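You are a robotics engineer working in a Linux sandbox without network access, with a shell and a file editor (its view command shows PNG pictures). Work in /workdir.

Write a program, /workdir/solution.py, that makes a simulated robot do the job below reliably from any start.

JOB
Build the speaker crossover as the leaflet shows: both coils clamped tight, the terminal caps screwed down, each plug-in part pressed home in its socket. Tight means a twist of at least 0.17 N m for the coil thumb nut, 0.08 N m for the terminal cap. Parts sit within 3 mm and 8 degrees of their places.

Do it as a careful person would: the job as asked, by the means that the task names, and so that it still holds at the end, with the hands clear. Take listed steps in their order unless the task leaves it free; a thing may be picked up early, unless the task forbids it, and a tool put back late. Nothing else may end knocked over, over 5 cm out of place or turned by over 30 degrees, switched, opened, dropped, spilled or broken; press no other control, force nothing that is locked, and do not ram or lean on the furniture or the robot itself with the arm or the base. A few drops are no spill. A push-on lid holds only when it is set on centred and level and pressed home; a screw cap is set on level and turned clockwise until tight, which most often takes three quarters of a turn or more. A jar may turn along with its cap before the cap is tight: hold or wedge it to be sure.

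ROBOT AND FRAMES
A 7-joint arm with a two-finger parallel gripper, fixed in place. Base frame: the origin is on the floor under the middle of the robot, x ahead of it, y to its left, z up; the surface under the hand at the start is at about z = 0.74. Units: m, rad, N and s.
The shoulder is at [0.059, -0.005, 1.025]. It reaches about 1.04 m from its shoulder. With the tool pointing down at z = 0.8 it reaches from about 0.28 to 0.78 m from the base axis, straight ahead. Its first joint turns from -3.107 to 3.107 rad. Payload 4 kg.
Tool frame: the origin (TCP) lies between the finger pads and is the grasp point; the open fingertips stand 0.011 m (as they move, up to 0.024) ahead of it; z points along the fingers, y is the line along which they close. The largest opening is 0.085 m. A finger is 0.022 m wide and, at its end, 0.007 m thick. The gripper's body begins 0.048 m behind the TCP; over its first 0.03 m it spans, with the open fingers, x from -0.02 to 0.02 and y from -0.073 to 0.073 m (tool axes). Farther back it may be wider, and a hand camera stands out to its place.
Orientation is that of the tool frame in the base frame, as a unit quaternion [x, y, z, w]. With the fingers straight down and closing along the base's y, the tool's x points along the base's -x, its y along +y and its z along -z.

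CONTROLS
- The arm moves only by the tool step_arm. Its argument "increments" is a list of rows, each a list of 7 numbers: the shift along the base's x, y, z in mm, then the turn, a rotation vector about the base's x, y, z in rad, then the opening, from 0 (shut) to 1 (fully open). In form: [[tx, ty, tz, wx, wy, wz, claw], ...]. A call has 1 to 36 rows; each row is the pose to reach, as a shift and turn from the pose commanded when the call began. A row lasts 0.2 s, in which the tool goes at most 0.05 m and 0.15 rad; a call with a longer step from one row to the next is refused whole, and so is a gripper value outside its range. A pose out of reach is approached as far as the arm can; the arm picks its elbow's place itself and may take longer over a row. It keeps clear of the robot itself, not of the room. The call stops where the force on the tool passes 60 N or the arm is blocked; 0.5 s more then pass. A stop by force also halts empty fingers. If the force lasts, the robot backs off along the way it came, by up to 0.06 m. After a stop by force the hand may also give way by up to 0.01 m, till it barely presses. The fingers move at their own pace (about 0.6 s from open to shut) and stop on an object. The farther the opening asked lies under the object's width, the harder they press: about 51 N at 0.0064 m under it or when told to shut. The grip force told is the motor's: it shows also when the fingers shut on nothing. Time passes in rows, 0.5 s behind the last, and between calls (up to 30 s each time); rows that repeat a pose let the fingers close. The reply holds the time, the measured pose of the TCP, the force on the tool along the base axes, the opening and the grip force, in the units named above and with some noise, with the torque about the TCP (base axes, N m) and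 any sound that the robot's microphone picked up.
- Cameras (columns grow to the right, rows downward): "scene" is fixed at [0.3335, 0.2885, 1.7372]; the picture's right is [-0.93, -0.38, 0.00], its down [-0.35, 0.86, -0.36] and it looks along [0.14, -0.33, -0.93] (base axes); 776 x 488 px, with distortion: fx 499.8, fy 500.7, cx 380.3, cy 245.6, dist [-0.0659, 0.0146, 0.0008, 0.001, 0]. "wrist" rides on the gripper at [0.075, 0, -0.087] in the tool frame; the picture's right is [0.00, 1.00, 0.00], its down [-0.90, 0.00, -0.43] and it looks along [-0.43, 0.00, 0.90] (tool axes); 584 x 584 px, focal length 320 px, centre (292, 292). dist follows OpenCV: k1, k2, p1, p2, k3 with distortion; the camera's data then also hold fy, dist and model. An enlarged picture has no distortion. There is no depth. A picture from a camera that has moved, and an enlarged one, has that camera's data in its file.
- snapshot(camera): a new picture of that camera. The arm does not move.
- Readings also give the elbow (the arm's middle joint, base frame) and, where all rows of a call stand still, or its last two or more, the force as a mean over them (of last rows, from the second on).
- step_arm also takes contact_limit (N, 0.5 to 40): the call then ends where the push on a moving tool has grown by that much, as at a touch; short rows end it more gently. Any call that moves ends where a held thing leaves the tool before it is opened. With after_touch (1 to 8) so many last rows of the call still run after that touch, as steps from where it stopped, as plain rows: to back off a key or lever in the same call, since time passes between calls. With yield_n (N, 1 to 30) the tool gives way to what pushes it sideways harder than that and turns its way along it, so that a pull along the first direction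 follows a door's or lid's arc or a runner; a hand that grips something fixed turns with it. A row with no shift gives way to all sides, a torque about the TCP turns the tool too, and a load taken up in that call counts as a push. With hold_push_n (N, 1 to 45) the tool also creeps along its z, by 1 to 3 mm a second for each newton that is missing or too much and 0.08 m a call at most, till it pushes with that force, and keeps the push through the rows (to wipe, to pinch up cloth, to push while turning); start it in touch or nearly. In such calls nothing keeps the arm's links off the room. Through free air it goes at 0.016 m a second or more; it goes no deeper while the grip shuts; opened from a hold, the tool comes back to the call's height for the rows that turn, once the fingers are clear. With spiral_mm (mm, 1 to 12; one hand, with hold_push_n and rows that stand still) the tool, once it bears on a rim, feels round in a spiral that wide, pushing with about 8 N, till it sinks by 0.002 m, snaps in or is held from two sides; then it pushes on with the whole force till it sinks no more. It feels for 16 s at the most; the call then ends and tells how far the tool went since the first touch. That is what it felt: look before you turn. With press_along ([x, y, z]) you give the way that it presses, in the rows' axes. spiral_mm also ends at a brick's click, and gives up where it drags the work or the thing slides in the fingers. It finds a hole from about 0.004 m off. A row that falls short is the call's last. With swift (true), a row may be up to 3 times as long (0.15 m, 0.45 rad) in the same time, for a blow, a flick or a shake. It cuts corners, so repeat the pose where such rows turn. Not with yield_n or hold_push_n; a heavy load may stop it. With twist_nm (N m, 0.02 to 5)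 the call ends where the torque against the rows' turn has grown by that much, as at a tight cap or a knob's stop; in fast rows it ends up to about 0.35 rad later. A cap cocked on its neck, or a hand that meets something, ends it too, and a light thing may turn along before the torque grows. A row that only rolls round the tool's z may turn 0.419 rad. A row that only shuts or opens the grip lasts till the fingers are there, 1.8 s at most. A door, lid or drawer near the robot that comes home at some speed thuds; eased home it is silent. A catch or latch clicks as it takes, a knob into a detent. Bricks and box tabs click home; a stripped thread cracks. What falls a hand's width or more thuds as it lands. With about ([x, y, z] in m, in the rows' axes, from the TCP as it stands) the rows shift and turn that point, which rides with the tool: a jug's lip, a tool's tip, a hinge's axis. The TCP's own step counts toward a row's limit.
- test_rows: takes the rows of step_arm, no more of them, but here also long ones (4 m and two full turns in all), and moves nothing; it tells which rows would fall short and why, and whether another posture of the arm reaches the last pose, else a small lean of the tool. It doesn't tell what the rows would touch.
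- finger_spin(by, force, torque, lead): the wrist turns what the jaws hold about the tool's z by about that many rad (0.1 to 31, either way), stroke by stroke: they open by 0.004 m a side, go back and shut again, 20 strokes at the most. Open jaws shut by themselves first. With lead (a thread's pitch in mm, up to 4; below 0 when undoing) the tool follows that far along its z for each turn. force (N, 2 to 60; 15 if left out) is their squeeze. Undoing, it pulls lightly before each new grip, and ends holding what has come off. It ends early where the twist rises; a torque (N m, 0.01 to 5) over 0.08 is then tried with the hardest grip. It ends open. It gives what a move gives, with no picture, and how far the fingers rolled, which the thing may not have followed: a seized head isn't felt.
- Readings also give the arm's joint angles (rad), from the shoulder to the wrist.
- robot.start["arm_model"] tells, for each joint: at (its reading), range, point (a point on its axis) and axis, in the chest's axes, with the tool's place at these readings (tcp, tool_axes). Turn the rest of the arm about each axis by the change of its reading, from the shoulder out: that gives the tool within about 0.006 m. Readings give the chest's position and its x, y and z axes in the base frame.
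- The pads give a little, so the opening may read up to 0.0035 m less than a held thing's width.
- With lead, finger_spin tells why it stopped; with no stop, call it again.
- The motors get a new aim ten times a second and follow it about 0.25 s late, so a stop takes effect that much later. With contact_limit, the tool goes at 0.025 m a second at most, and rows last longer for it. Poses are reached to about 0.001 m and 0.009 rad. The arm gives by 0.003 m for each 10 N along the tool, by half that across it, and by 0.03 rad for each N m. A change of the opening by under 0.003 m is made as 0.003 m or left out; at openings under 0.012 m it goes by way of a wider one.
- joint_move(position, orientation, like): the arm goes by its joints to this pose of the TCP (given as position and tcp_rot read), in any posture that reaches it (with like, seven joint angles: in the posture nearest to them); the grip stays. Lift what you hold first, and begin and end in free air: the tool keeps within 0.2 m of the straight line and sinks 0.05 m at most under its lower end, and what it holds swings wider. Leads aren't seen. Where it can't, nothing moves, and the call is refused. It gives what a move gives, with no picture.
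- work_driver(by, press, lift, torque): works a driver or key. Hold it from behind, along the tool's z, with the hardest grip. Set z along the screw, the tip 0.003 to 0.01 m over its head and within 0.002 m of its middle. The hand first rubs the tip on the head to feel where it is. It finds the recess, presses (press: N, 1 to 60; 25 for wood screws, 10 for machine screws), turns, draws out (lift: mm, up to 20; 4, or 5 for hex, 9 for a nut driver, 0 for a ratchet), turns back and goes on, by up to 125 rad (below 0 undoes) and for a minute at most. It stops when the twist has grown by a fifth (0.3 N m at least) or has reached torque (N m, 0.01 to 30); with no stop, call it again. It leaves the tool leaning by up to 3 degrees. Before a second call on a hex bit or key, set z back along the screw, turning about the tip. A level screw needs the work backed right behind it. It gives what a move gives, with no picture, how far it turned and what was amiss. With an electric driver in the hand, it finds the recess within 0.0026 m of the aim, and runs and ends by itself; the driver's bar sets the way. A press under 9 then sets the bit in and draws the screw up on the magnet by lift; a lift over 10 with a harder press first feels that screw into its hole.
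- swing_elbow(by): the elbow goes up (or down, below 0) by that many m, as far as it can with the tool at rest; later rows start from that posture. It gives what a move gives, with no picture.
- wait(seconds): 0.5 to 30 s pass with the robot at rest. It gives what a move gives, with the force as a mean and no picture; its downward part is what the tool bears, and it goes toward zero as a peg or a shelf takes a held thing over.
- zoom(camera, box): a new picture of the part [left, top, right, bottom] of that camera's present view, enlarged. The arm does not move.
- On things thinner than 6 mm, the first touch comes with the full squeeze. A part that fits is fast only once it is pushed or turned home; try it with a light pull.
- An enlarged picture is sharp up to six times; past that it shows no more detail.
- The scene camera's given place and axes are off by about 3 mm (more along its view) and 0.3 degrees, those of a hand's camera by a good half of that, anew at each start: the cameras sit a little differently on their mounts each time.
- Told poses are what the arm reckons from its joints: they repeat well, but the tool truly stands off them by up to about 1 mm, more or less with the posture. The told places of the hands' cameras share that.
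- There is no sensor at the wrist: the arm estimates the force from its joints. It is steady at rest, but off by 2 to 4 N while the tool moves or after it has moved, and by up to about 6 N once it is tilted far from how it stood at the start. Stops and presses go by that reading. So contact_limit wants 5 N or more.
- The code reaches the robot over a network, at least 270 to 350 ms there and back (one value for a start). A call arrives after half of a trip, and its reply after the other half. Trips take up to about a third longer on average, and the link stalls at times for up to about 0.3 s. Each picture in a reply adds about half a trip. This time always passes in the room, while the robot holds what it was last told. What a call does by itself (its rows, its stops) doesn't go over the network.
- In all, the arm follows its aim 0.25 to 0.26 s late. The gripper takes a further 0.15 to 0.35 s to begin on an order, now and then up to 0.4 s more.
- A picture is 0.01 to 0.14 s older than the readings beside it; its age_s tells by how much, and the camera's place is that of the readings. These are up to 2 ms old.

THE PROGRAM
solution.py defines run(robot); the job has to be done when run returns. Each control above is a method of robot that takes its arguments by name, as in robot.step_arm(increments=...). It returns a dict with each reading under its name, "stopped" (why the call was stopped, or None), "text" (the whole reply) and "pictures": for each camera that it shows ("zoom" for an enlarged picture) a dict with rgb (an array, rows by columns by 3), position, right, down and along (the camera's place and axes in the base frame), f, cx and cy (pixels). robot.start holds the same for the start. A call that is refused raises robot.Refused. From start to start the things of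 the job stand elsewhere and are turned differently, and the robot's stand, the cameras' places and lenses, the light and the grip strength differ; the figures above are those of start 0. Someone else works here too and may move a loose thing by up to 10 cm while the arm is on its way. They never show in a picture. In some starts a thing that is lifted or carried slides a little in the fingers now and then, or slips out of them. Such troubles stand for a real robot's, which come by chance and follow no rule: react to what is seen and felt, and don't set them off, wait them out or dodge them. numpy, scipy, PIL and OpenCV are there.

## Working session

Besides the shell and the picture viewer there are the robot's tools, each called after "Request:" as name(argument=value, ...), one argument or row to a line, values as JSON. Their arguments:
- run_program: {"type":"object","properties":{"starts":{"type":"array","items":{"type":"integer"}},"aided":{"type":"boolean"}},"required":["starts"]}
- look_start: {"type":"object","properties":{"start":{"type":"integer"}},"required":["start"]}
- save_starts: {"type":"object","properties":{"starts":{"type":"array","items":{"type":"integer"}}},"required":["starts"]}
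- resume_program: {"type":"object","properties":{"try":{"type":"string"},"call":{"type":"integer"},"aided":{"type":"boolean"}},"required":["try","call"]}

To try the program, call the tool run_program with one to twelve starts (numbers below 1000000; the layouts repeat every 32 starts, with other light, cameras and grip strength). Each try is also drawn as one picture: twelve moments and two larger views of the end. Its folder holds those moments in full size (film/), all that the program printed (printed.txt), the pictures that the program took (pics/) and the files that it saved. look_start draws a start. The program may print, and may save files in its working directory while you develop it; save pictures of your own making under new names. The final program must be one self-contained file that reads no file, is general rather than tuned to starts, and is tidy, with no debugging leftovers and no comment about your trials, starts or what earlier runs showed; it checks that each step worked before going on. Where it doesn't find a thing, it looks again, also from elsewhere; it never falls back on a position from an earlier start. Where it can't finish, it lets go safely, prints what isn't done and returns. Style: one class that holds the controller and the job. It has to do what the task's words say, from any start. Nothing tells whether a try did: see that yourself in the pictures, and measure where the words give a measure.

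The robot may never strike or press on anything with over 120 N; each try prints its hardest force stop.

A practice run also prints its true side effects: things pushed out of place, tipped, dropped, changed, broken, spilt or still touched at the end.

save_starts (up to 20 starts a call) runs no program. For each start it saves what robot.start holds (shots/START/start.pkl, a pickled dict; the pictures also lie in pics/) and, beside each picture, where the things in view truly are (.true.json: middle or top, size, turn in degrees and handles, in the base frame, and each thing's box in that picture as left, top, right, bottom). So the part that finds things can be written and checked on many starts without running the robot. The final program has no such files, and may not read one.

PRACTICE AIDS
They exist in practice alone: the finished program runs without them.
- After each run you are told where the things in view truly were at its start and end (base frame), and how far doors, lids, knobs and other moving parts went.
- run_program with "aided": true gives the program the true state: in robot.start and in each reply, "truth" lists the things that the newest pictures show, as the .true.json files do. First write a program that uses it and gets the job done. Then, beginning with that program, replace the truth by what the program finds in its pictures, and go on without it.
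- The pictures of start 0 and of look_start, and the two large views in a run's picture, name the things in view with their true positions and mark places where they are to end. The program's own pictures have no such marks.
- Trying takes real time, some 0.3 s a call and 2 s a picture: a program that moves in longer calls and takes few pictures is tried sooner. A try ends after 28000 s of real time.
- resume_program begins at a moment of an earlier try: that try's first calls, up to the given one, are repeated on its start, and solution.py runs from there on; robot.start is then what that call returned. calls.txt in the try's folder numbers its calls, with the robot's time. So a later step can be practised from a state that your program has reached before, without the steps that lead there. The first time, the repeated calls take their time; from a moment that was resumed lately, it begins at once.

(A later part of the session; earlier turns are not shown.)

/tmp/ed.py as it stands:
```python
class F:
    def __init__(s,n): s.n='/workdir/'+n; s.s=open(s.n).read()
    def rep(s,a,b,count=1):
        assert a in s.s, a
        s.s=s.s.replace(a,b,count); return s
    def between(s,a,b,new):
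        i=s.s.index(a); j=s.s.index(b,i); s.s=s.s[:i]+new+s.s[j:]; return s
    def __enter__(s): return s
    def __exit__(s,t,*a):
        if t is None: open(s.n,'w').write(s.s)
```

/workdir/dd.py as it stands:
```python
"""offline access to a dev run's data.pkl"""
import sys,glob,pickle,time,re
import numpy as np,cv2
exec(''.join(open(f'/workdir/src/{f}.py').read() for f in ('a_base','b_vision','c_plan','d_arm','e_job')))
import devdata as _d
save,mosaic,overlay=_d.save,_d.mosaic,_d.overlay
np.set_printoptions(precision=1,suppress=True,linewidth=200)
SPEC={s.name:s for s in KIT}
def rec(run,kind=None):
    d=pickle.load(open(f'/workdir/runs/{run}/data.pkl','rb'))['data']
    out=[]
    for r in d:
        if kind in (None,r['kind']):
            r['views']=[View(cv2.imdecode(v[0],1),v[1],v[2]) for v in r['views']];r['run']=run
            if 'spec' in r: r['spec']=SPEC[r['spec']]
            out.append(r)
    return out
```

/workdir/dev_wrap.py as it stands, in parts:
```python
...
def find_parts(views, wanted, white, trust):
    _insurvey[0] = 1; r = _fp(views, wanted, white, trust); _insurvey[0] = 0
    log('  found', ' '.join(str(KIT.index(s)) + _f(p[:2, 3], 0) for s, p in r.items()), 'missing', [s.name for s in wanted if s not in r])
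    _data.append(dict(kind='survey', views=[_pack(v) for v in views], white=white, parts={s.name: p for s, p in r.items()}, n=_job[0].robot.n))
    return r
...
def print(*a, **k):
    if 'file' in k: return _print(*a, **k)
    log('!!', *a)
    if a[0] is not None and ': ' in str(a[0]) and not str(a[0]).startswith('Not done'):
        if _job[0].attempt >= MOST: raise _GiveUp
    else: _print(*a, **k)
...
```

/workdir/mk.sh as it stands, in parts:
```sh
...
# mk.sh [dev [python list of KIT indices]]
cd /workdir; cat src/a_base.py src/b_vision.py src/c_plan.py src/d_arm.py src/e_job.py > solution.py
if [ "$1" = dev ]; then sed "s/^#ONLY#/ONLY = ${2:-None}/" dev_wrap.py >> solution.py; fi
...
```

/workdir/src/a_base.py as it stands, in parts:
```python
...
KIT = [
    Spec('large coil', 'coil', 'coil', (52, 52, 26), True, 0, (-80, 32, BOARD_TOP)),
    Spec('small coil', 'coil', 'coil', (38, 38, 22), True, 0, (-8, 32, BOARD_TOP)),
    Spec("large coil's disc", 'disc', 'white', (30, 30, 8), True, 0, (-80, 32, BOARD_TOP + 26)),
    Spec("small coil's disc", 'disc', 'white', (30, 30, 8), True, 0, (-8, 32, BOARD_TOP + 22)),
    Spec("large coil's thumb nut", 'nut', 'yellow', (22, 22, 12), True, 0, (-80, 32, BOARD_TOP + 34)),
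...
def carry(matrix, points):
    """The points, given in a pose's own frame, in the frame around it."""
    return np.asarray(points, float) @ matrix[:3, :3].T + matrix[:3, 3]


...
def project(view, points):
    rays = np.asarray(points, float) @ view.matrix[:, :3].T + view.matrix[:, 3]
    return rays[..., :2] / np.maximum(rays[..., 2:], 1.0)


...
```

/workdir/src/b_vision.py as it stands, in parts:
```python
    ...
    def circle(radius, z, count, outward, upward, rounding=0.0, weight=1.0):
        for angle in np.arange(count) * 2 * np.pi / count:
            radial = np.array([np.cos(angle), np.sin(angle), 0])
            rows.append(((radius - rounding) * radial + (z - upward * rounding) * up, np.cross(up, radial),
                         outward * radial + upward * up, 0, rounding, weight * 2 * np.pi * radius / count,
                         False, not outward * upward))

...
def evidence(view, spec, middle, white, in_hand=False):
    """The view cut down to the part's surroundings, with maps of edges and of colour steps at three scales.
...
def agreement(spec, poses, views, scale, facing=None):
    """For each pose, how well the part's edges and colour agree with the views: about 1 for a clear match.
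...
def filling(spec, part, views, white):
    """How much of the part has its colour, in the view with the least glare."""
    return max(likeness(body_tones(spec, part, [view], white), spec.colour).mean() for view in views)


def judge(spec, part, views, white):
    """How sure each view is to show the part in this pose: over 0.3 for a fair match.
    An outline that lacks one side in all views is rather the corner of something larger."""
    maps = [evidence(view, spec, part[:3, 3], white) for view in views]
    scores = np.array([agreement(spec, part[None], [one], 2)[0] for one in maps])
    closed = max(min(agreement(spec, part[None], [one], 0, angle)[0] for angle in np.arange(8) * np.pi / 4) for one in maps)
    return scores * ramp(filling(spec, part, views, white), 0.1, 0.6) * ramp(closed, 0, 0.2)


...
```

Request:
run_program(
  starts=[3,8,10,11,12,13,14,18,20,21],
  aided=true,
)

```text
start 3: the program crashed; ended at 1287 s after 429 calls; force stops 0; side effects: cross white is still touched; picture: runs/033_start3/film.png
truly, at the start (base frame, m): large copper coil middle [0.682, 0.38, 0.762], turned -120.0 degrees; coil clamp disc middle [0.501, 0.451, 0.753], turned 90.0 degrees; small copper coil middle [0.769, 0.347, 0.755], turned -37.0 degrees; coil clamp disc middle [0.391, 0.367, 0.744], turned 120.0 degrees; coil thumb nut middle [0.587, 0.364, 0.755], turned -85.0 degrees; coil thumb nut middle [0.441, 0.459, 0.755], turned -173.0 degrees; terminal cap middle [0.501, 0.249, 0.758], turned 178.0 degrees; terminal cap middle [0.459, 0.273, 0.758], turned 70.0 degrees; bass capacitor middle [0.759, 0.017, 0.753], turned -131.0 degrees; midrange capacitor middle [0.663, -0.068, 0.758], turned -1.0 degrees; film capacitor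 middle [0.678, -0.129, 0.756], turned 169.0 degrees; cement resistor middle [0.449, -0.104, 0.767], turned 63.0 degrees; cement resistor middle [0.452, -0.18, 0.754], turned 168.0 degrees; speaker relay middle [0.383, 0.054, 0.755], turned 82.0 degrees; speaker fuse middle [0.439, 0.147, 0.754], turned 122.0 degrees; grey job board middle [0.551, 0.13, 0.749], turned -97.0 degrees
truly, at the end (base frame, m): large copper coil middle [0.647, 0.197, 0.774], turned -110.0 degrees; coil clamp disc middle [0.647, 0.198, 0.791], turned 76.0 degrees; small copper coil middle [0.638, 0.127, 0.772], turned -39.0 degrees; coil clamp disc middle [0.638, 0.127, 0.787], turned 86.0 degrees; coil thumb nut middle [0.638, 0.126, 0.797], turned -116.0 degrees; terminal cap middle [0.64, 0.066, 0.778], turned 143.0 degrees; terminal cap middle [0.634, 0.02, 0.778], turned 39.0 degrees; bass capacitor middle [0.759, 0.017, 0.753], turned -131.0 degrees; midrange capacitor middle [0.663, -0.068, 0.758], turned -1.0 degrees; film capacitor middle [0.678, -0.129, 0.756], turned 169.0 degrees; cement resistor middle [0.583, 0.077, 0.778], turned 83.0 degrees; cement resistor middle [0.452, -0.18, 0.754], turned 168.0 degrees; speaker relay middle [0.383, 0.054, 0.755], turned 82.0 degrees; speaker fuse middle [0.438, 0.147, 0.754], turned 122.0 degrees; crossover board middle [0.605, 0.122, 0.777], turned -97.0 degrees; grey job board middle [0.551, 0.13, 0.749], turned -97.0 degrees
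Traceback (most recent call last):
  File "solution.py", line 1683, in run
    try: job.build()
         ~~~~~~~~~^^
  File "solution.py", line 1566, in build
    if not left or not self.install(left[0]):
                       ~~~~~~~~~~~~^^^^^^^^^
  File "solution.py", line 1676, in install
    try: return inst(spec) if ONLY is None or KIT.index(spec) in ONLY else True
                ~~~~^^^^^^
  File "solution.py", line 1617, in g
    r = f(self, *a, **k)
  File "solution.py", line 1548, in install
    self.fasten(spec)
    ~~~~~~~~~~~^^^^^^
  File "solution.py", line 1490, in fasten
    self.press(lowest)
    ~~~~~~~~~~^^^^^^^^
  File "solution.py", line 1634, in _pr
    self.command = c; r = _press(self, *a); del self.command; log('  press', *tr[:-1], 'SNAP' * self.snapped); return r
                                                                                       ~~~~~~~^~~~~~~~~~~~~~
TypeError: can't multiply sequence by non-int of type 'numpy.bool'

start 8: the program crashed; ended at 1414 s after 474 calls; force stops 0; side effects: cross white is still touched; picture: runs/033_start8/film.png
truly, at the start (base frame, m): large copper coil middle [0.677, 0.239, 0.762], turned -116.0 degrees; coil clamp disc middle [0.522, 0.333, 0.753], turned -117.0 degrees; small copper coil middle [0.741, 0.304, 0.756], turned 77.0 degrees; coil clamp disc middle [0.665, 0.375, 0.753], turned 166.0 degrees; coil thumb nut middle [0.403, 0.196, 0.755], turned -123.0 degrees; coil thumb nut middle [0.512, 0.276, 0.755], turned -136.0 degrees; terminal cap middle [0.423, 0.084, 0.758], turned -8.0 degrees; terminal cap middle [0.358, 0.161, 0.749], turned -99.0 degrees; bass capacitor middle [0.64, -0.261, 0.761], turned 32.0 degrees; midrange capacitor middle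 [0.664, -0.184, 0.758], turned 4.0 degrees; film capacitor middle [0.683, -0.251, 0.756], turned -69.0 degrees; cement resistor middle [0.438, -0.046, 0.754], turned 51.0 degrees; cement resistor middle [0.385, -0.036, 0.754], turned 55.0 degrees; speaker relay middle [0.394, 0.015, 0.755], turned 38.0 degrees; speaker fuse middle [0.469, -0.092, 0.754], turned 135.0 degrees; grey job board middle [0.542, 0.05, 0.749], turned -93.0 degrees
truly, at the end (base frame, m): large copper coil middle [0.633, 0.125, 0.774], turned -121.0 degrees; coil clamp disc middle [0.63, 0.053, 0.787], turned -162.0 degrees; small copper coil middle [0.63, 0.053, 0.772], turned 68.0 degrees; coil clamp disc middle [0.633, 0.125, 0.791], turned 151.0 degrees; coil thumb nut middle [0.633, 0.125, 0.801], turned -143.0 degrees; coil thumb nut middle [0.629, 0.053, 0.797], turned -177.0 degrees; terminal cap middle [0.636, -0.007, 0.778], turned -19.0 degrees; terminal cap middle [0.633, -0.053, 0.778], turned 179.0 degrees; bass capacitor middle [0.64, -0.262, 0.762], turned -103.0 degrees; midrange capacitor middle [0.665, -0.185, 0.758], turned -56.0 degrees; film capacitor middle [0.683, -0.251, 0.756], turned -69.0 degrees; cement resistor middle [0.578, 0.0, 0.778], turned 87.0 degrees; speaker relay middle [0.394, 0.015, 0.755], turned 38.0 degrees; speaker fuse middle [0.469, -0.093, 0.754], turned 135.0 degrees; crossover board middle [0.597, 0.047, 0.777], turned -93.0 degrees; grey job board middle [0.542, 0.05, 0.749], turned -93.0 degrees
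Traceback (most recent call last):
  File "solution.py", line 1683, in run
    try: job.build()
         ~~~~~~~~~^^
  File "solution.py", line 1566, in build
    if not left or not self.install(left[0]):
                       ~~~~~~~~~~~~^^^^^^^^^
  File "solution.py", line 1676, in install
    try: return inst(spec) if ONLY is None or KIT.index(spec) in ONLY else True
                ~~~~^^^^^^
  File "solution.py", line 1617, in g
    r = f(self, *a, **k)
  File "solution.py", line 1548, in install
    self.fasten(spec)
    ~~~~~~~~~~~^^^^^^
  File "solution.py", line 1490, in fasten
    self.press(lowest)
    ~~~~~~~~~~^^^^^^^^
  File "solution.py", line 1634, in _pr
    self.command = c; r = _press(self, *a); del self.command; log('  press', *tr[:-1], 'SNAP' * self.snapped); return r
                                                                                       ~~~~~~~^~~~~~~~~~~~~~
TypeError: can't multiply sequence by non-int of type 'numpy.bool'

start 10: the program crashed; ended at 1196 s after 366 calls; force stops 0; side effects: cross white is still touched; picture: runs/033_start10/film.png
truly, at the start (base frame, m): large copper coil middle [0.255, 0.754, 0.761], turned 142.0 degrees; coil clamp disc middle [0.168, 0.631, 0.753], turned -93.0 degrees; small copper coil middle [0.504, 0.491, 0.757], turned 175.0 degrees; coil clamp disc middle [0.067, 0.532, 0.753], turned 139.0 degrees; coil thumb nut middle [0.194, 0.449, 0.755], turned -45.0 degrees; coil thumb nut middle [0.098, 0.425, 0.755], turned 132.0 degrees; terminal cap middle [0.138, 0.4, 0.758], turned -129.0 degrees; terminal cap middle [0.052, 0.477, 0.758], turned -150.0 degrees; bass capacitor middle [0.459, 0.542, 0.758], turned 75.0 degrees; midrange capacitor middle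 [0.62, 0.29, 0.758], turned 134.0 degrees; film capacitor middle [0.579, 0.306, 0.756], turned -35.0 degrees; cement resistor middle [0.187, 0.411, 0.754], turned -36.0 degrees; cement resistor middle [0.449, 0.088, 0.754], turned -157.0 degrees; speaker relay middle [0.293, 0.298, 0.755], turned -97.0 degrees; speaker fuse middle [0.174, 0.336, 0.754], turned 97.0 degrees; grey job board middle [0.323, 0.421, 0.749], turned -47.0 degrees
truly, at the end (base frame, m): large copper coil middle [0.332, 0.538, 0.774], turned 120.0 degrees; coil clamp disc middle [0.381, 0.485, 0.787], turned -109.0 degrees; small copper coil middle [0.381, 0.485, 0.772], turned -176.0 degrees; coil clamp disc middle [0.331, 0.539, 0.791], turned 108.0 degrees; coil thumb nut middle [0.381, 0.486, 0.797], turned -58.0 degrees; coil thumb nut middle [0.332, 0.539, 0.801], turned 87.0 degrees; terminal cap middle [0.429, 0.448, 0.778], turned -138.0 degrees; terminal cap middle [0.46, 0.415, 0.778], turned 164.0 degrees; bass capacitor middle [0.439, 0.62, 0.752], turned 105.0 degrees; midrange capacitor middle [0.62, 0.29, 0.758], turned 134.0 degrees; film capacitor middle [0.579, 0.306, 0.756], turned -35.0 degrees; cement resistor middle [0.384, 0.412, 0.778], turned -47.0 degrees; cement resistor middle [0.449, 0.089, 0.754], turned -157.0 degrees; speaker relay middle [0.293, 0.298, 0.755], turned -97.0 degrees; speaker fuse middle [0.173, 0.336, 0.754], turned 97.0 degrees; crossover board middle [0.363, 0.458, 0.777], turned -47.0 degrees
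Traceback (most recent call last):
  File "solution.py", line 1683, in run
    try: job.build()
         ~~~~~~~~~^^
  File "solution.py", line 1566, in build
    if not left or not self.install(left[0]):
                       ~~~~~~~~~~~~^^^^^^^^^
  File "solution.py", line 1676, in install
    try: return inst(spec) if ONLY is None or KIT.index(spec) in ONLY else True
                ~~~~^^^^^^
  File "solution.py", line 1617, in g
    r = f(self, *a, **k)
  File "solution.py", line 1548, in install
    self.fasten(spec)
    ~~~~~~~~~~~^^^^^^
  File "solution.py", line 1490, in fasten
    self.press(lowest)
    ~~~~~~~~~~^^^^^^^^
  File "solution.py", line 1634, in _pr
    self.command = c; r = _press(self, *a); del self.command; log('  press', *tr[:-1], 'SNAP' * self.snapped); return r
                                                                                       ~~~~~~~^~~~~~~~~~~~~~
TypeError: can't multiply sequence by non-int of type 'numpy.bool'

start 11: the program crashed; ended at 1582 s after 553 calls; force stops 0; side effects: cross white is still touched; picture: runs/033_start11/film.png
truly, at the start (base frame, m): large copper coil middle [0.6, 0.45, 0.76], turned 39.0 degrees; coil clamp disc middle [0.284, 0.15, 0.749], turned 145.0 degrees; small copper coil middle [0.462, 0.436, 0.76], turned -108.0 degrees; coil clamp disc middle [0.517, 0.511, 0.752], turned -142.0 degrees; coil thumb nut middle [0.413, 0.498, 0.75], turned 120.0 degrees; coil thumb nut middle [0.362, 0.242, 0.755], turned -110.0 degrees; terminal cap middle [0.244, 0.336, 0.749], turned -81.0 degrees; terminal cap middle [0.291, 0.246, 0.758], turned -123.0 degrees; bass capacitor middle [0.71, 0.096, 0.752], turned -178.0 degrees; midrange capacitor middle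 [0.659, 0.01, 0.758], turned 44.0 degrees; film capacitor middle [0.685, -0.132, 0.756], turned -164.0 degrees; cement resistor middle [0.398, 0.197, 0.754], turned -167.0 degrees; cement resistor middle [0.45, -0.04, 0.754], turned -105.0 degrees; speaker relay middle [0.536, -0.231, 0.746], turned 174.0 degrees; speaker fuse middle [0.639, -0.213, 0.745], turned -81.0 degrees; green signal lead middle [0.685, -0.283, 0.742]
truly, at the end (base frame, m): large copper coil middle [0.542, 0.238, 0.774], turned 7.0 degrees; coil clamp disc middle [0.542, 0.238, 0.791], turned 115.0 degrees; small copper coil middle [0.553, 0.167, 0.772], turned -131.0 degrees; coil clamp disc middle [0.553, 0.167, 0.787], turned -178.0 degrees; coil thumb nut middle [0.542, 0.238, 0.801], turned 66.0 degrees; coil thumb nut middle [0.554, 0.167, 0.797], turned -141.0 degrees; terminal cap middle [0.574, 0.11, 0.778], turned 86.0 degrees; terminal cap middle [0.581, 0.064, 0.778], turned -122.0 degrees; midrange capacitor middle [0.659, 0.01, 0.758], turned 44.0 degrees; film capacitor middle [0.685, -0.132, 0.756], turned -164.0 degrees; cement resistor middle [0.516, 0.104, 0.778], turned -80.0 degrees; cement resistor middle [0.451, -0.04, 0.754], turned -105.0 degrees; speaker fuse middle [0.639, -0.213, 0.745], turned -81.0 degrees; crossover board middle [0.523, 0.154, 0.777], turned -80.0 degrees; grey job board middle [0.469, 0.145, 0.749], turned -80.0 degrees; crossover leaflet middle [0.784, 0.278, 0.873], turned -78.0 degrees
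Traceback (most recent call last):
  File "solution.py", line 1683, in run
    try: job.build()
         ~~~~~~~~~^^
  File "solution.py", line 1566, in build
    if not left or not self.install(left[0]):
                       ~~~~~~~~~~~~^^^^^^^^^
  File "solution.py", line 1676, in install
    try: return inst(spec) if ONLY is None or KIT.index(spec) in ONLY else True
                ~~~~^^^^^^
  File "solution.py", line 1617, in g
    r = f(self, *a, **k)
  File "solution.py", line 1548, in install
    self.fasten(spec)
    ~~~~~~~~~~~^^^^^^
  File "solution.py", line 1490, in fasten
    self.press(lowest)
    ~~~~~~~~~~^^^^^^^^
  File "solution.py", line 1634, in _pr
    self.command = c; r = _press(self, *a); del self.command; log('  press', *tr[:-1], 'SNAP' * self.snapped); return r
                                                                                       ~~~~~~~^~~~~~~~~~~~~~
TypeError: can't multiply sequence by non-int of type 'numpy.bool'

start 12: the program crashed; ended at 1309 s after 423 calls; force stops 0; side effects: cross white is still touched; picture: runs/033_start12/film.png
truly, at the start (base frame, m): large copper coil middle [0.498, 0.547, 0.762], turned 94.0 degrees; coil clamp disc middle [0.284, 0.45, 0.753], turned -19.0 degrees; small copper coil middle [0.571, 0.476, 0.76], turned -171.0 degrees; coil clamp disc middle [0.449, 0.61, 0.753], turned -138.0 degrees; coil thumb nut middle [0.283, 0.258, 0.746], turned 130.0 degrees; coil thumb nut middle [0.374, 0.281, 0.755], turned -176.0 degrees; terminal cap middle [0.37, 0.553, 0.758], turned -142.0 degrees; terminal cap middle [0.324, 0.182, 0.758], turned -134.0 degrees; bass capacitor middle [0.637, 0.124, 0.761], turned 27.0 degrees; midrange capacitor middle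 [0.679, 0.006, 0.758], turned 11.0 degrees; film capacitor middle [0.639, 0.057, 0.756], turned -76.0 degrees; cement resistor middle [0.382, 0.388, 0.754], turned 9.0 degrees; cement resistor middle [0.395, 0.115, 0.754], turned -142.0 degrees; speaker relay middle [0.606, -0.087, 0.746], turned 162.0 degrees; speaker fuse middle [0.391, 0.153, 0.754], turned -161.0 degrees; grey job board middle [0.474, 0.28, 0.749], turned -78.0 degrees
truly, at the end (base frame, m): large copper coil middle [0.542, 0.376, 0.774], turned 73.0 degrees; coil clamp disc middle [0.557, 0.306, 0.787], turned -50.0 degrees; small copper coil middle [0.557, 0.306, 0.772], turned -174.0 degrees; coil clamp disc middle [0.542, 0.377, 0.791], turned -154.0 degrees; coil thumb nut middle [0.557, 0.306, 0.797], turned 96.0 degrees; coil thumb nut middle [0.542, 0.377, 0.801], turned 153.0 degrees; terminal cap middle [0.58, 0.25, 0.778], turned 179.0 degrees; terminal cap middle [0.59, 0.205, 0.778], turned -152.0 degrees; bass capacitor middle [0.638, 0.125, 0.762], turned 49.0 degrees; midrange capacitor middle [0.679, 0.006, 0.758], turned 59.0 degrees; film capacitor middle [0.639, 0.057, 0.756], turned -76.0 degrees; cement resistor middle [0.522, 0.242, 0.778], turned 102.0 degrees; cement resistor middle [0.395, 0.115, 0.754], turned -142.0 degrees; speaker relay middle [0.606, -0.087, 0.746], turned 162.0 degrees; speaker fuse middle [0.391, 0.153, 0.754], turned -161.0 degrees; crossover board middle [0.528, 0.292, 0.777], turned -78.0 degrees
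Traceback (most recent call last):
  File "solution.py", line 1683, in run
    try: job.build()
         ~~~~~~~~~^^
  File "solution.py", line 1566, in build
    if not left or not self.install(left[0]):
                       ~~~~~~~~~~~~^^^^^^^^^
  File "solution.py", line 1676, in install
    try: return inst(spec) if ONLY is None or KIT.index(spec) in ONLY else True
                ~~~~^^^^^^
  File "solution.py", line 1617, in g
    r = f(self, *a, **k)
  File "solution.py", line 1548, in install
    self.fasten(spec)
    ~~~~~~~~~~~^^^^^^
  File "solution.py", line 1490, in fasten
    self.press(lowest)
    ~~~~~~~~~~^^^^^^^^
  File "solution.py", line 1634, in _pr
    self.command = c; r = _press(self, *a); del self.command; log('  press', *tr[:-1], 'SNAP' * self.snapped); return r
                                                                                       ~~~~~~~^~~~~~~~~~~~~~
TypeError: can't multiply sequence by non-int of type 'numpy.bool'

start 13: the program crashed; ended at 1375 s after 437 calls; force stops 0; side effects: cross white is still touched; picture: runs/033_start13/film.png
truly, at the start (base frame, m): large copper coil middle [0.591, 0.372, 0.762], turned -93.0 degrees; coil clamp disc middle [0.541, 0.517, 0.751], turned -17.0 degrees; small copper coil middle [0.48, 0.337, 0.76], turned -27.0 degrees; coil clamp disc middle [0.324, 0.338, 0.753], turned -44.0 degrees; coil thumb nut middle [0.339, 0.218, 0.755], turned 156.0 degrees; coil thumb nut middle [0.361, 0.062, 0.755], turned -36.0 degrees; terminal cap middle [0.408, 0.512, 0.749], turned -177.0 degrees; terminal cap middle [0.301, 0.282, 0.758], turned 37.0 degrees; bass capacitor middle [0.637, -0.088, 0.762], turned -47.0 degrees; midrange capacitor middle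 [0.622, -0.019, 0.758], turned 34.0 degrees; film capacitor middle [0.68, -0.034, 0.755], turned 60.0 degrees; cement resistor middle [0.404, 0.033, 0.754], turned 9.0 degrees; cement resistor middle [0.363, -0.156, 0.754], turned 37.0 degrees; speaker relay middle [0.374, -0.032, 0.755], turned 161.0 degrees; speaker fuse middle [0.45, -0.053, 0.754], turned 117.0 degrees; grey job board middle [0.473, 0.148, 0.749], turned -81.0 degrees
truly, at the end (base frame, m): large copper coil middle [0.546, 0.24, 0.774], turned -101.0 degrees; coil clamp disc middle [0.547, 0.24, 0.791], turned -40.0 degrees; small copper coil middle [0.557, 0.169, 0.772], turned -59.0 degrees; coil clamp disc middle [0.557, 0.169, 0.787], turned -90.0 degrees; coil thumb nut middle [0.558, 0.169, 0.797], turned 124.0 degrees; coil thumb nut middle [0.546, 0.24, 0.801], turned -39.0 degrees; terminal cap middle [0.577, 0.112, 0.778], turned -123.0 degrees; bass capacitor middle [0.637, -0.088, 0.762], turned -47.0 degrees; midrange capacitor middle [0.622, -0.019, 0.758], turned 34.0 degrees; film capacitor middle [0.683, -0.033, 0.754], turned 61.0 degrees; cement resistor middle [0.519, 0.106, 0.778], turned 99.0 degrees; speaker fuse middle [0.45, -0.053, 0.754], turned 116.0 degrees; crossover board middle [0.527, 0.156, 0.777], turned -81.0 degrees; grey job board middle [0.473, 0.148, 0.749], turned -81.0 degrees; crossover leaflet middle [0.806, 0.235, 0.873], turned -73.0 degrees; green signal lead middle [0.684, -0.282, 0.742]
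Traceback (most recent call last):
  File "solution.py", line 1683, in run
    try: job.build()
         ~~~~~~~~~^^
  File "solution.py", line 1566, in build
    if not left or not self.install(left[0]):
                       ~~~~~~~~~~~~^^^^^^^^^
  File "solution.py", line 1676, in install
    try: return inst(spec) if ONLY is None or KIT.index(spec) in ONLY else True
                ~~~~^^^^^^
  File "solution.py", line 1617, in g
    r = f(self, *a, **k)
  File "solution.py", line 1548, in install
    self.fasten(spec)
    ~~~~~~~~~~~^^^^^^
  File "solution.py", line 1490, in fasten
    self.press(lowest)
    ~~~~~~~~~~^^^^^^^^
  File "solution.py", line 1634, in _pr
    self.command = c; r = _press(self, *a); del self.command; log('  press', *tr[:-1], 'SNAP' * self.snapped); return r
                                                                                       ~~~~~~~^~~~~~~~~~~~~~
TypeError: can't multiply sequence by non-int of type 'numpy.bool'

start 14: the program crashed; ended at 1219 s after 368 calls; force stops 0; side effects: cross white is still touched; picture: runs/033_start14/film.png
truly, at the start (base frame, m): large copper coil middle [0.827, 0.382, 0.76], turned 148.0 degrees; coil clamp disc middle [0.511, 0.372, 0.753], turned -93.0 degrees; small copper coil middle [0.762, 0.31, 0.76], turned -8.0 degrees; coil clamp disc middle [0.528, 0.225, 0.753], turned 6.0 degrees; coil thumb nut middle [0.607, 0.362, 0.755], turned 14.0 degrees; coil thumb nut middle [0.587, 0.437, 0.755], turned 128.0 degrees; terminal cap middle [0.543, 0.041, 0.758], turned -36.0 degrees; terminal cap middle [0.452, 0.105, 0.749], turned -36.0 degrees; bass capacitor middle [0.882, -0.25, 0.753], turned -40.0 degrees; midrange capacitor middle [0.738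, -0.11, 0.758], turned -40.0 degrees; film capacitor middle [0.659, -0.17, 0.756], turned 168.0 degrees; cement resistor middle [0.525, -0.253, 0.748], turned -7.0 degrees; cement resistor middle [0.578, -0.153, 0.754], turned 164.0 degrees; speaker relay middle [0.522, -0.034, 0.755], turned 17.0 degrees; speaker fuse middle [0.497, -0.154, 0.754], turned -59.0 degrees; grey job board middle [0.637, 0.103, 0.749], turned -92.0 degrees
truly, at the end (base frame, m): large copper coil middle [0.727, 0.18, 0.774], turned 118.0 degrees; coil clamp disc middle [0.727, 0.179, 0.791], turned -120.0 degrees; small copper coil middle [0.724, 0.108, 0.772], turned -37.0 degrees; coil clamp disc middle [0.724, 0.108, 0.787], turned -23.0 degrees; coil thumb nut middle [0.724, 0.107, 0.797], turned -32.0 degrees; coil thumb nut middle [0.727, 0.179, 0.801], turned 87.0 degrees; terminal cap middle [0.732, 0.047, 0.778], turned -31.0 degrees; terminal cap middle [0.73, 0.001, 0.778], turned -45.0 degrees; bass capacitor middle [0.882, -0.25, 0.753], turned -40.0 degrees; film capacitor middle [0.659, -0.17, 0.756], turned 168.0 degrees; cement resistor middle [0.674, 0.053, 0.778], turned 88.0 degrees; cement resistor middle [0.578, -0.153, 0.754], turned 164.0 degrees; speaker relay middle [0.522, -0.034, 0.755], turned 17.0 degrees; speaker fuse middle [0.497, -0.154, 0.754], turned -59.0 degrees; crossover board middle [0.692, 0.101, 0.777], turned -92.0 degrees; grey job board middle [0.637, 0.103, 0.749], turned -92.0 degrees
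Traceback (most recent call last):
  File "solution.py", line 1683, in run
    try: job.build()
         ~~~~~~~~~^^
  File "solution.py", line 1566, in build
    if not left or not self.install(left[0]):
                       ~~~~~~~~~~~~^^^^^^^^^
  File "solution.py", line 1676, in install
    try: return inst(spec) if ONLY is None or KIT.index(spec) in ONLY else True
                ~~~~^^^^^^
  File "solution.py", line 1617, in g
    r = f(self, *a, **k)
  File "solution.py", line 1548, in install
    self.fasten(spec)
    ~~~~~~~~~~~^^^^^^
  File "solution.py", line 1490, in fasten
    self.press(lowest)
    ~~~~~~~~~~^^^^^^^^
  File "solution.py", line 1634, in _pr
    self.command = c; r = _press(self, *a); del self.command; log('  press', *tr[:-1], 'SNAP' * self.snapped); return r
                                                                                       ~~~~~~~^~~~~~~~~~~~~~
TypeError: can't multiply sequence by non-int of type 'numpy.bool'

start 18: the program crashed; ended at 1422 s after 455 calls; force stops 0; side effects: cross white is still touched; picture: runs/033_start18/film.png
truly, at the start (base frame, m): large copper coil middle [0.804, 0.243, 0.759], turned 93.0 degrees; coil clamp disc middle [0.457, 0.259, 0.753], turned -129.0 degrees; small copper coil middle [0.74, -0.022, 0.757], turned 0.0 degrees; coil clamp disc middle [0.54, 0.18, 0.753], turned -169.0 degrees; coil thumb nut middle [0.528, 0.275, 0.755], turned 75.0 degrees; coil thumb nut middle [0.595, 0.312, 0.755], turned -104.0 degrees; terminal cap middle [0.355, -0.021, 0.749], turned 74.0 degrees; terminal cap middle [0.379, -0.334, 0.749], turned 161.0 degrees; bass capacitor middle [0.532, -0.292, 0.761], turned -3.0 degrees; midrange capacitor middle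 [0.651, -0.161, 0.758], turned -10.0 degrees; film capacitor middle [0.659, -0.224, 0.756], turned 163.0 degrees; cement resistor middle [0.482, -0.019, 0.754], turned 170.0 degrees; cement resistor middle [0.453, -0.107, 0.754], turned -105.0 degrees; speaker relay middle [0.419, 0.005, 0.755], turned -99.0 degrees; speaker fuse middle [0.39, -0.169, 0.754], turned 175.0 degrees; grey job board middle [0.565, 0.013, 0.749], turned -103.0 degrees
truly, at the end (base frame, m): large copper coil middle [0.666, 0.073, 0.774], turned 96.0 degrees; coil clamp disc middle [0.651, 0.002, 0.787], turned -159.0 degrees; small copper coil middle [0.652, 0.002, 0.772], turned -9.0 degrees; coil clamp disc middle [0.666, 0.073, 0.791], turned -170.0 degrees; coil thumb nut middle [0.667, 0.072, 0.801], turned 36.0 degrees; coil thumb nut middle [0.651, 0.002, 0.797], turned -145.0 degrees; terminal cap middle [0.648, -0.059, 0.778], turned 93.0 degrees; terminal cap middle [0.638, -0.104, 0.778], turned -163.0 degrees; bass capacitor middle [0.534, -0.292, 0.762], turned -22.0 degrees; midrange capacitor middle [0.651, -0.162, 0.758], turned -90.0 degrees; cement resistor middle [0.592, -0.042, 0.778], turned -102.0 degrees; cement resistor middle [0.453, -0.107, 0.754], turned -105.0 degrees; speaker relay middle [0.419, 0.005, 0.755], turned -99.0 degrees; crossover board middle [0.618, 0.001, 0.777], turned -102.0 degrees; grey job board middle [0.565, 0.013, 0.749], turned -103.0 degrees; crossover leaflet middle [0.88, -0.059, 0.873], turned -100.0 degrees
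Traceback (most recent call last):
  File "solution.py", line 1683, in run
    try: job.build()
         ~~~~~~~~~^^
  File "solution.py", line 1566, in build
    if not left or not self.install(left[0]):
                       ~~~~~~~~~~~~^^^^^^^^^
  File "solution.py", line 1676, in install
    try: return inst(spec) if ONLY is None or KIT.index(spec) in ONLY else True
                ~~~~^^^^^^
  File "solution.py", line 1617, in g
    r = f(self, *a, **k)
  File "solution.py", line 1548, in install
    self.fasten(spec)
    ~~~~~~~~~~~^^^^^^
  File "solution.py", line 1490, in fasten
    self.press(lowest)
    ~~~~~~~~~~^^^^^^^^
  File "solution.py", line 1634, in _pr
    self.command = c; r = _press(self, *a); del self.command; log('  press', *tr[:-1], 'SNAP' * self.snapped); return r
                                                                                       ~~~~~~~^~~~~~~~~~~~~~
TypeError: can't multiply sequence by non-int of type 'numpy.bool'

start 20: the program crashed; ended at 1166 s after 334 calls; force stops 0; side effects: cross white is still touched; picture: runs/033_start20/film.png
truly, at the start (base frame, m): large copper coil middle [0.476, 0.522, 0.762], turned 1.0 degrees; coil clamp disc middle [0.235, 0.332, 0.753], turned 89.0 degrees; small copper coil middle [0.592, 0.416, 0.76], turned 47.0 degrees; coil clamp disc middle [0.529, 0.111, 0.753], turned -7.0 degrees; coil thumb nut middle [0.443, 0.193, 0.755], turned -118.0 degrees; coil thumb nut middle [0.286, 0.465, 0.746], turned -126.0 degrees; terminal cap middle [0.502, 0.009, 0.749], turned 121.0 degrees; terminal cap middle [0.687, 0.023, 0.758], turned 153.0 degrees; bass capacitor middle [0.752, 0.078, 0.761], turned 56.0 degrees; midrange capacitor middle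 [0.809, 0.117, 0.758], turned 17.0 degrees; film capacitor middle [0.863, 0.097, 0.756], turned -147.0 degrees; cement resistor middle [0.561, -0.032, 0.752], turned -24.0 degrees; cement resistor middle [0.708, 0.104, 0.754], turned -128.0 degrees; speaker relay middle [0.566, 0.027, 0.755], turned 70.0 degrees; speaker fuse middle [0.409, 0.168, 0.754], turned 35.0 degrees; crossover board middle [0.597, 0.253, 0.777], turned -44.0 degrees
truly, at the end (base frame, m): large copper coil middle [0.561, 0.331, 0.774], turned -3.0 degrees; coil clamp disc middle [0.561, 0.331, 0.791], turned 57.0 degrees; small copper coil middle [0.614, 0.281, 0.772], turned 35.0 degrees; coil clamp disc middle [0.614, 0.282, 0.787], turned 7.0 degrees; coil thumb nut middle [0.614, 0.282, 0.797], turned -162.0 degrees; coil thumb nut middle [0.561, 0.331, 0.801], turned -179.0 degrees; terminal cap middle [0.664, 0.248, 0.778], turned 154.0 degrees; terminal cap middle [0.697, 0.216, 0.778], turned 168.0 degrees; bass capacitor middle [0.753, 0.079, 0.762], turned 56.0 degrees; midrange capacitor middle [0.81, 0.117, 0.758], turned 17.0 degrees; film capacitor middle [0.863, 0.097, 0.756], turned -147.0 degrees; cement resistor middle [0.621, 0.208, 0.778], turned 136.0 degrees; cement resistor middle [0.708, 0.104, 0.754], turned -129.0 degrees; speaker relay middle [0.566, 0.027, 0.755], turned 70.0 degrees; speaker fuse middle [0.409, 0.168, 0.754], turned 35.0 degrees; crossover board middle [0.597, 0.253, 0.777], turned -44.0 degrees
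Traceback (most recent call last):
  File "solution.py", line 1683, in run
    try: job.build()
         ~~~~~~~~~^^
  File "solution.py", line 1566, in build
    if not left or not self.install(left[0]):
                       ~~~~~~~~~~~~^^^^^^^^^
  File "solution.py", line 1676, in install
    try: return inst(spec) if ONLY is None or KIT.index(spec) in ONLY else True
                ~~~~^^^^^^
  File "solution.py", line 1617, in g
    r = f(self, *a, **k)
  File "solution.py", line 1548, in install
    self.fasten(spec)
    ~~~~~~~~~~~^^^^^^
  File "solution.py", line 1490, in fasten
    self.press(lowest)
    ~~~~~~~~~~^^^^^^^^
  File "solution.py", line 1634, in _pr
    self.command = c; r = _press(self, *a); del self.command; log('  press', *tr[:-1], 'SNAP' * self.snapped); return r
                                                                                       ~~~~~~~^~~~~~~~~~~~~~
TypeError: can't multiply sequence by non-int of type 'numpy.bool'

start 21: the program crashed; ended at 1283 s after 418 calls; force stops 0; side effects: cross white is still touched; picture: runs/033_start21/film.png
truly, at the start (base frame, m): large copper coil middle [0.544, 0.432, 0.762], turned -156.0 degrees; coil clamp disc middle [0.305, 0.432, 0.753], turned -101.0 degrees; small copper coil middle [0.619, 0.364, 0.76], turned -19.0 degrees; coil clamp disc middle [0.363, 0.348, 0.753], turned 175.0 degrees; coil thumb nut middle [0.389, 0.276, 0.755], turned -14.0 degrees; coil thumb nut middle [0.445, 0.341, 0.755], turned -169.0 degrees; terminal cap middle [0.308, 0.264, 0.749], turned 2.0 degrees; terminal cap middle [0.387, -0.003, 0.758], turned -114.0 degrees; bass capacitor middle [0.709, 0.318, 0.753], turned 72.0 degrees; midrange capacitor middle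 [0.748, 0.088, 0.749], turned 10.0 degrees; film capacitor middle [0.57, 0.007, 0.758], turned -119.0 degrees; cement resistor middle [0.662, -0.141, 0.754], turned -171.0 degrees; cement resistor middle [0.407, -0.04, 0.754], turned -157.0 degrees; speaker relay middle [0.361, -0.07, 0.753], turned -157.0 degrees; speaker fuse middle [0.463, 0.047, 0.754], turned 32.0 degrees; grey job board middle [0.508, 0.16, 0.749], turned -82.0 degrees
truly, at the end (base frame, m): large copper coil middle [0.584, 0.25, 0.774], turned -178.0 degrees; coil clamp disc middle [0.584, 0.251, 0.791], turned -123.0 degrees; small copper coil middle [0.594, 0.179, 0.772], turned -35.0 degrees; coil clamp disc middle [0.594, 0.179, 0.787], turned 146.0 degrees; coil thumb nut middle [0.584, 0.25, 0.801], turned -23.0 degrees; coil thumb nut middle [0.594, 0.179, 0.797], turned 168.0 degrees; terminal cap middle [0.612, 0.121, 0.778], turned -37.0 degrees; terminal cap middle [0.618, 0.075, 0.778], turned -94.0 degrees; midrange capacitor middle [0.748, 0.088, 0.749], turned 10.0 degrees; film capacitor middle [0.571, 0.008, 0.756], turned -118.0 degrees; cement resistor middle [0.554, 0.117, 0.778], turned -82.0 degrees; cement resistor middle [0.407, -0.04, 0.754], turned -157.0 degrees; speaker relay middle [0.357, -0.071, 0.752], turned -166.0 degrees; speaker fuse middle [0.463, 0.048, 0.754], turned 32.0 degrees; crossover board middle [0.563, 0.167, 0.777], turned -82.0 degrees; grey job board middle [0.508, 0.16, 0.749], turned -82.0 degrees
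Traceback (most recent call last):
  File "solution.py", line 1683, in run
    try: job.build()
         ~~~~~~~~~^^
  File "solution.py", line 1566, in build
    if not left or not self.install(left[0]):
                       ~~~~~~~~~~~~^^^^^^^^^
  File "solution.py", line 1676, in install
    try: return inst(spec) if ONLY is None or KIT.index(spec) in ONLY else True
                ~~~~^^^^^^
  File "solution.py", line 1617, in g
    r = f(self, *a, **k)
  File "solution.py", line 1548, in install
    self.fasten(spec)
    ~~~~~~~~~~~^^^^^^
  File "solution.py", line 1490, in fasten
    self.press(lowest)
    ~~~~~~~~~~^^^^^^^^
  File "solution.py", line 1634, in _pr
    self.command = c; r = _press(self, *a); del self.command; log('  press', *tr[:-1], 'SNAP' * self.snapped); return r
                                                                                       ~~~~~~~^~~~~~~~~~~~~~
TypeError: can't multiply sequence by non-int of type 'numpy.bool'
```

```bash
cd /workdir && export OMP_NUM_THREADS=1 && sed -i "s/'SNAP' \* self.snapped/'SNAP' * bool(self.snapped)/" dev_wrap.py; for r in runs/033_*; do echo "== $r"; grep -E "!!|GAVE|REFUSED|thud|crack" $r/log.txt | cut -c1-190; done; cat > /tmp/m6.py <<'E'
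import sys;sys.path.insert(0,'/workdir')
import dd
from dd import *
r=rec('027_start9','survey')[0]
_j=dd.judge
def j(spec,T,views,white):
    s=_j(spec,T,views,white)
    if np.hypot(T[0,3]-230,T[1,3]+32)<30:
        print(spec.name,T[:3,3],T[:3,2],s.round(2).tolist(),round(filling(spec,T,views,white),2),[round(float(agreement(spec,T[None],[evidence(views[0],spec,T[:3,3],white)],0,a)[0]),2) for a in np.arange(8)*np.pi/4])
    return s
dd.judge=j
p=dd.find_parts(r['views'],KIT,r['white'],lambda s,q:1)
print([s.name for s in KIT if s not in p], r['parts']['midrange capacitor'][:3,3])
E
python /tmp/m6.py
```

```text
== runs/033_start10
== runs/033_start11
1081.7 !! red terminal cap: it cannot be turned the right way
1308.4 !! black terminal cap: it is not where it was seen
== runs/033_start12
 813.3 !! red terminal cap: it is not where it was seen
 883.7 !! red terminal cap: it is not where it was seen
== runs/033_start13
 978.3 !! red terminal cap: it cannot be turned the right way
== runs/033_start14
== runs/033_start18
1025.2 !! red terminal cap: it cannot be turned the right way
== runs/033_start20
== runs/033_start21
 552.6 !! small coil's thumb nut: it slipped out of the fingers
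 631.9 !! small coil's thumb nut: the fingers missed it
== runs/033_start3
1122.1 !! white resistor: it is not where it was seen
== runs/033_start8
1138.5 !! black terminal cap: it cannot be turned the right way
midrange capacitor [229.5 -31.6  17.8] [-0.9  0.5 -0. ] [0.09000000357627869, 0.05000000074505806] 0.83 [0.31, 0.71, 0.69, 0.52, 0.61, 0.72, 0.6, 0.06]
['midrange capacitor'] [229.5 -31.3  17.8]
```

```bash
cd /workdir && export OMP_NUM_THREADS=1 && cat > /tmp/e.py <<'E'
import sys;sys.path.insert(0,'/tmp')
from ed import F
with F('src/b_vision.py') as f:
    f.rep("    closed = max(min(agreement(spec, part[None], [one], 0, angle)[0] for angle in np.arange(8) * np.pi / 4) for one in maps)\n",
    "    sides = [[agreement(spec, part[None], [one], 0, angle)[0] for angle in np.arange(8) * np.pi / 4] for one in maps]\n    closed = np.sort(sides)[:, 1].max()\n")
E
python /tmp/e.py; for s in 11 13; do echo == $s; awk '/install red/{p=1} /install white/{p=0} p' runs/033_start$s/log.txt | grep -E "install|seen|grip|!!|mount|set_down|held" | cut -c1-170; done
```

```text
== 11
 904.7 #288 install red terminal cap
 916.5   seen [-226.2 -244.7 9.9] z[0.01 1.00 0.03] x[-0.85 0.03 -0.52] red termi [0.54 0.53]  err[-0.1 0.6 0.9] tilt90
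 916.5   grip [-226.4 -229.7 28.8] z[0.01 -0.68 -0.73] x[0.03 0.73 -0.68] lean43 open14 direct=False strain0.0
 929.5 #303 set_down 
 949.5   seen [-290.6 -101.9 18.1] z[-0.00 0.01 -1.00] x[0.60 -0.80 -0.01] red termi [0.63 0.62]  err[0.7 -0.3 0.1] tilt180
 949.5   grip [-288.6 -118.8 34.6] z[-0.10 0.86 -0.49] x[-0.06 0.49 0.87] lean61 open14 direct=False strain0.0
 967.6 #320 set_down 
 987.7   seen [-290.7 -127.7 19.3] z[-0.01 1.00 0.04] x[0.94 0.02 -0.34] red termi [0.66 0.68]  err[1.0 0.2 1.3] tilt90
 987.7   grip [-289.1 -115.2 38.6] z[-0.07 -0.46 -0.88] x[-0.05 0.89 -0.46] lean28 open14 direct=False strain0.0
1000.5 #337 set_down 
1020.4   seen [-290.4 -101.5 17.7] z[0.00 0.01 -1.00] x[0.57 -0.82 -0.00] red termi [0.63 0.62]  err[1.0 0.0 -0.3] tilt180
1020.4   grip [-284.6 -117.5 34.3] z[-0.29 0.82 -0.50] x[-0.17 0.47 0.87] lean60 open14 direct=False strain0.0
1035.6 #354 set_down 
1056.2   seen [-289.0 -127.1 19.2] z[-0.25 0.97 0.03] x[0.96 0.24 0.16] red termi [0.70 0.67]  err[0.5 0.2 1.2] tilt90
1056.2   grip [-290.3 -114.4 38.4] z[0.03 -0.48 -0.88] x[-0.27 0.84 -0.47] lean29 open14 direct=False strain0.0
1068.8 #371 set_down 
1081.7 !! red terminal cap: it cannot be turned the right way
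1097.0   seen [-289.4 -101.2 17.8] z[-0.01 0.01 -1.00] x[0.06 -1.00 -0.01] red termi [0.61 0.62]  err[0.9 0.5 -0.2] tilt180
1097.0   grip [-274.2 -109.0 34.3] z[-0.78 0.39 -0.49] x[-0.44 0.21 0.87] lean61 open14 direct=False strain0.2
1113.5 #392 set_down 
1135.1   seen [-289.4 -105.2 18.1] z[1.00 -0.01 -0.01] x[-0.01 -0.73 -0.68] red termi [0.69 0.66]  err[1.4 -0.5 0.1] tilt90
1135.1   grip [-272.3 -104.7 32.4] z[-0.87 -0.01 -0.49] x[-0.49 0.04 0.87] lean60 open14 direct=False strain0.0
1149.6 #411 set_down 
1170.9   seen [-254.0 -101.8 18.1] z[0.00 0.00 1.00] x[0.94 -0.35 0.00] red termi [0.53 0.54] flat err[0.8 -0.2 0.2] tilt0
1170.9   grip [-254.0 -101.8 37.1] z[-0.00 -0.00 -1.00] x[-0.81 0.58 -0.00] lean0 open14 direct=True strain0.0
1183.4 #428 mount red terminal cap
1187.7   held F[0 0 -0] d [-0.3 -0.2 0.2] rot [-0.0 -0.0 -0.0] err[0.9 -0.4 0.4] tilt0/0
1296.3 #442 install black terminal cap
1308.4   seen [-128.8 -216.3 18.1] z[0.01 1.00 0.03] x[-0.09 0.03 -1.00] black ter [0.00 0.00]  err[-60.9 -56.1 0.1] tilt0
1308.4 !! black terminal cap: it is not where it was seen
1375.2   seen [-67.9 -160.2 18.1] z[0.00 0.00 1.00] x[0.04 1.00 -0.00] black ter [0.27 0.36] flat err[0.0 -0.0 0.2] tilt0
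1375.2   grip [-67.9 -160.2 37.1] z[-0.00 -0.00 -1.00] x[0.68 -0.74 0.00] lean0 open14 direct=True strain0.0
1387.7 #503 mount black terminal cap
1391.5   held F[0 0 -0] d [-0.0 0.2 0.3] rot [-0.0 -0.0 0.0] err[1.0 0.1 0.6] tilt0/0
== 13
 800.7 #237 install red terminal cap
 812.6   seen [-370.0 -62.2 9.9] z[-0.99 0.11 -0.05] x[-0.09 -0.96 -0.27] red termi [0.66 0.65]  err[0.1 -0.9 0.9] tilt90
 812.6   grip [-369.3 -62.6 30.9] z[-0.03 0.02 -1.00] x[0.99 -0.11 -0.03] lean2 open14 direct=False strain0.0
 825.2 #252 set_down 
 843.2   seen [-254.9 -128.8 19.0] z[0.97 0.26 -0.04] x[-0.16 0.48 -0.86] red termi [0.70 0.73]  err[0.3 -0.6 1.0] tilt90
 843.2   grip [-239.3 -124.7 36.7] z[-0.71 -0.19 -0.68] x[0.66 0.18 -0.73] lean47 open14 direct=False strain0.0
 857.1 #269 set_down 
 878.5   seen [-253.1 -127.6 17.9] z[0.00 0.00 -1.00] x[-0.95 0.31 -0.00] red termi [0.65 0.61]  err[0.1 -0.0 -0.1] tilt180
 878.5   grip [-249.6 -144.1 34.5] z[-0.18 0.85 -0.50] x[-0.10 0.49 0.87] lean60 open14 direct=False strain0.0
 895.3 #286 set_down 
 915.5   seen [-254.2 -127.4 18.6] z[0.00 1.00 0.04] x[-0.96 0.01 -0.29] red termi [0.68 0.70]  err[-0.1 0.0 0.6] tilt90
 915.5   grip [-254.9 -114.9 38.0] z[0.03 -0.47 -0.88] x[0.02 0.88 -0.47] lean28 open14 direct=False strain0.0
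 928.3 #303 set_down 
 948.8   seen [-254.1 -75.9 17.4] z[0.00 0.01 -1.00] x[0.05 1.00 0.01] red termi [0.63 0.61]  err[-0.1 -0.1 -0.6] tilt180
 948.8   grip [-250.5 -92.5 34.0] z[-0.18 0.85 -0.50] x[-0.11 0.48 0.87] lean60 open14 direct=False strain0.0
 964.6 #320 set_down 
 978.3 !! red terminal cap: it cannot be turned the right way
 992.8   seen [-254.6 -127.6 18.0] z[0.27 -0.96 0.02] x[-0.55 -0.17 -0.82] red termi [0.65 0.64]  err[0.5 -0.3 0.0] tilt90
 992.8   grip [-249.2 -140.1 37.8] z[-0.24 0.59 -0.77] x[-0.15 0.77 0.63] lean39 open14 direct=False strain0.0
1007.3 #341 set_down 
1028.6   seen [-254.0 -127.8 18.1] z[-0.00 0.00 1.00] x[0.91 0.40 -0.00] red termi [0.55 0.55] flat err[0.1 -0.4 0.2] tilt0
1028.6   grip [-254.0 -127.8 37.1] z[0.00 -0.00 -1.00] x[-0.63 0.78 -0.00] lean0 open14 direct=True strain0.0
1040.9 #358 mount red terminal cap
1045.1   held F[-0 1 -1] d [-0.0 0.1 0.1] rot [0.0 -0.0 -0.0] err[-0.6 -0.6 -0.1] tilt0/0
1154.1 #372 install black terminal cap
1166.3   seen [-159.8 -204.2 18.1] z[0.00 0.00 1.00] x[0.96 -0.29 -0.00] black ter [0.38 0.37] flat err[0.1 -0.9 0.2] tilt0
1166.3   grip [-159.8 -204.2 37.1] z[-0.00 -0.00 -1.00] x[0.29 0.96 -0.00] lean0 open14 direct=True strain0.0
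1178.7 #387 mount black terminal cap
1183.0   held F[1 1 -1] d [-0.1 0.2 -0.3] rot [-0.0 -0.0 0.0] err[0.0 0.0 -0.6] tilt0/0
```

```bash
cd /workdir && export OMP_NUM_THREADS=1 && cat > /tmp/m4.py <<'E'
import sys;sys.path.insert(0,'/workdir')
from dd import *
tiles=[]
for run in ('033_start11','033_start13','033_start8','033_start18'):
    k=0
    for r in rec(run,'loose'):
        spec=r['spec']
        if spec.kind=='cap' and r['truth'] and r['truth']['tilt']>45 and k<3:
            k+=1
            for v in r['views']:
                im=cv2.resize(v.rgb[100:-100,100:-100],(230,230),interpolation=cv2.INTER_AREA)
                if spec.colour=='black': im=np.clip(im*1.5,0,255).astype('u1')
                a,b=((project(v,carry(r['T'],[(0,0,0),(0,0,12)]))-100)*230/(v.rgb.shape[0]-200)).astype(int)
                cv2.circle(im,tuple(map(int,b)),3,(0,255,255),-1);tiles.append(im)
save(tiles,6)
E
python /tmp/m4.py
```

```text
(no output)
```

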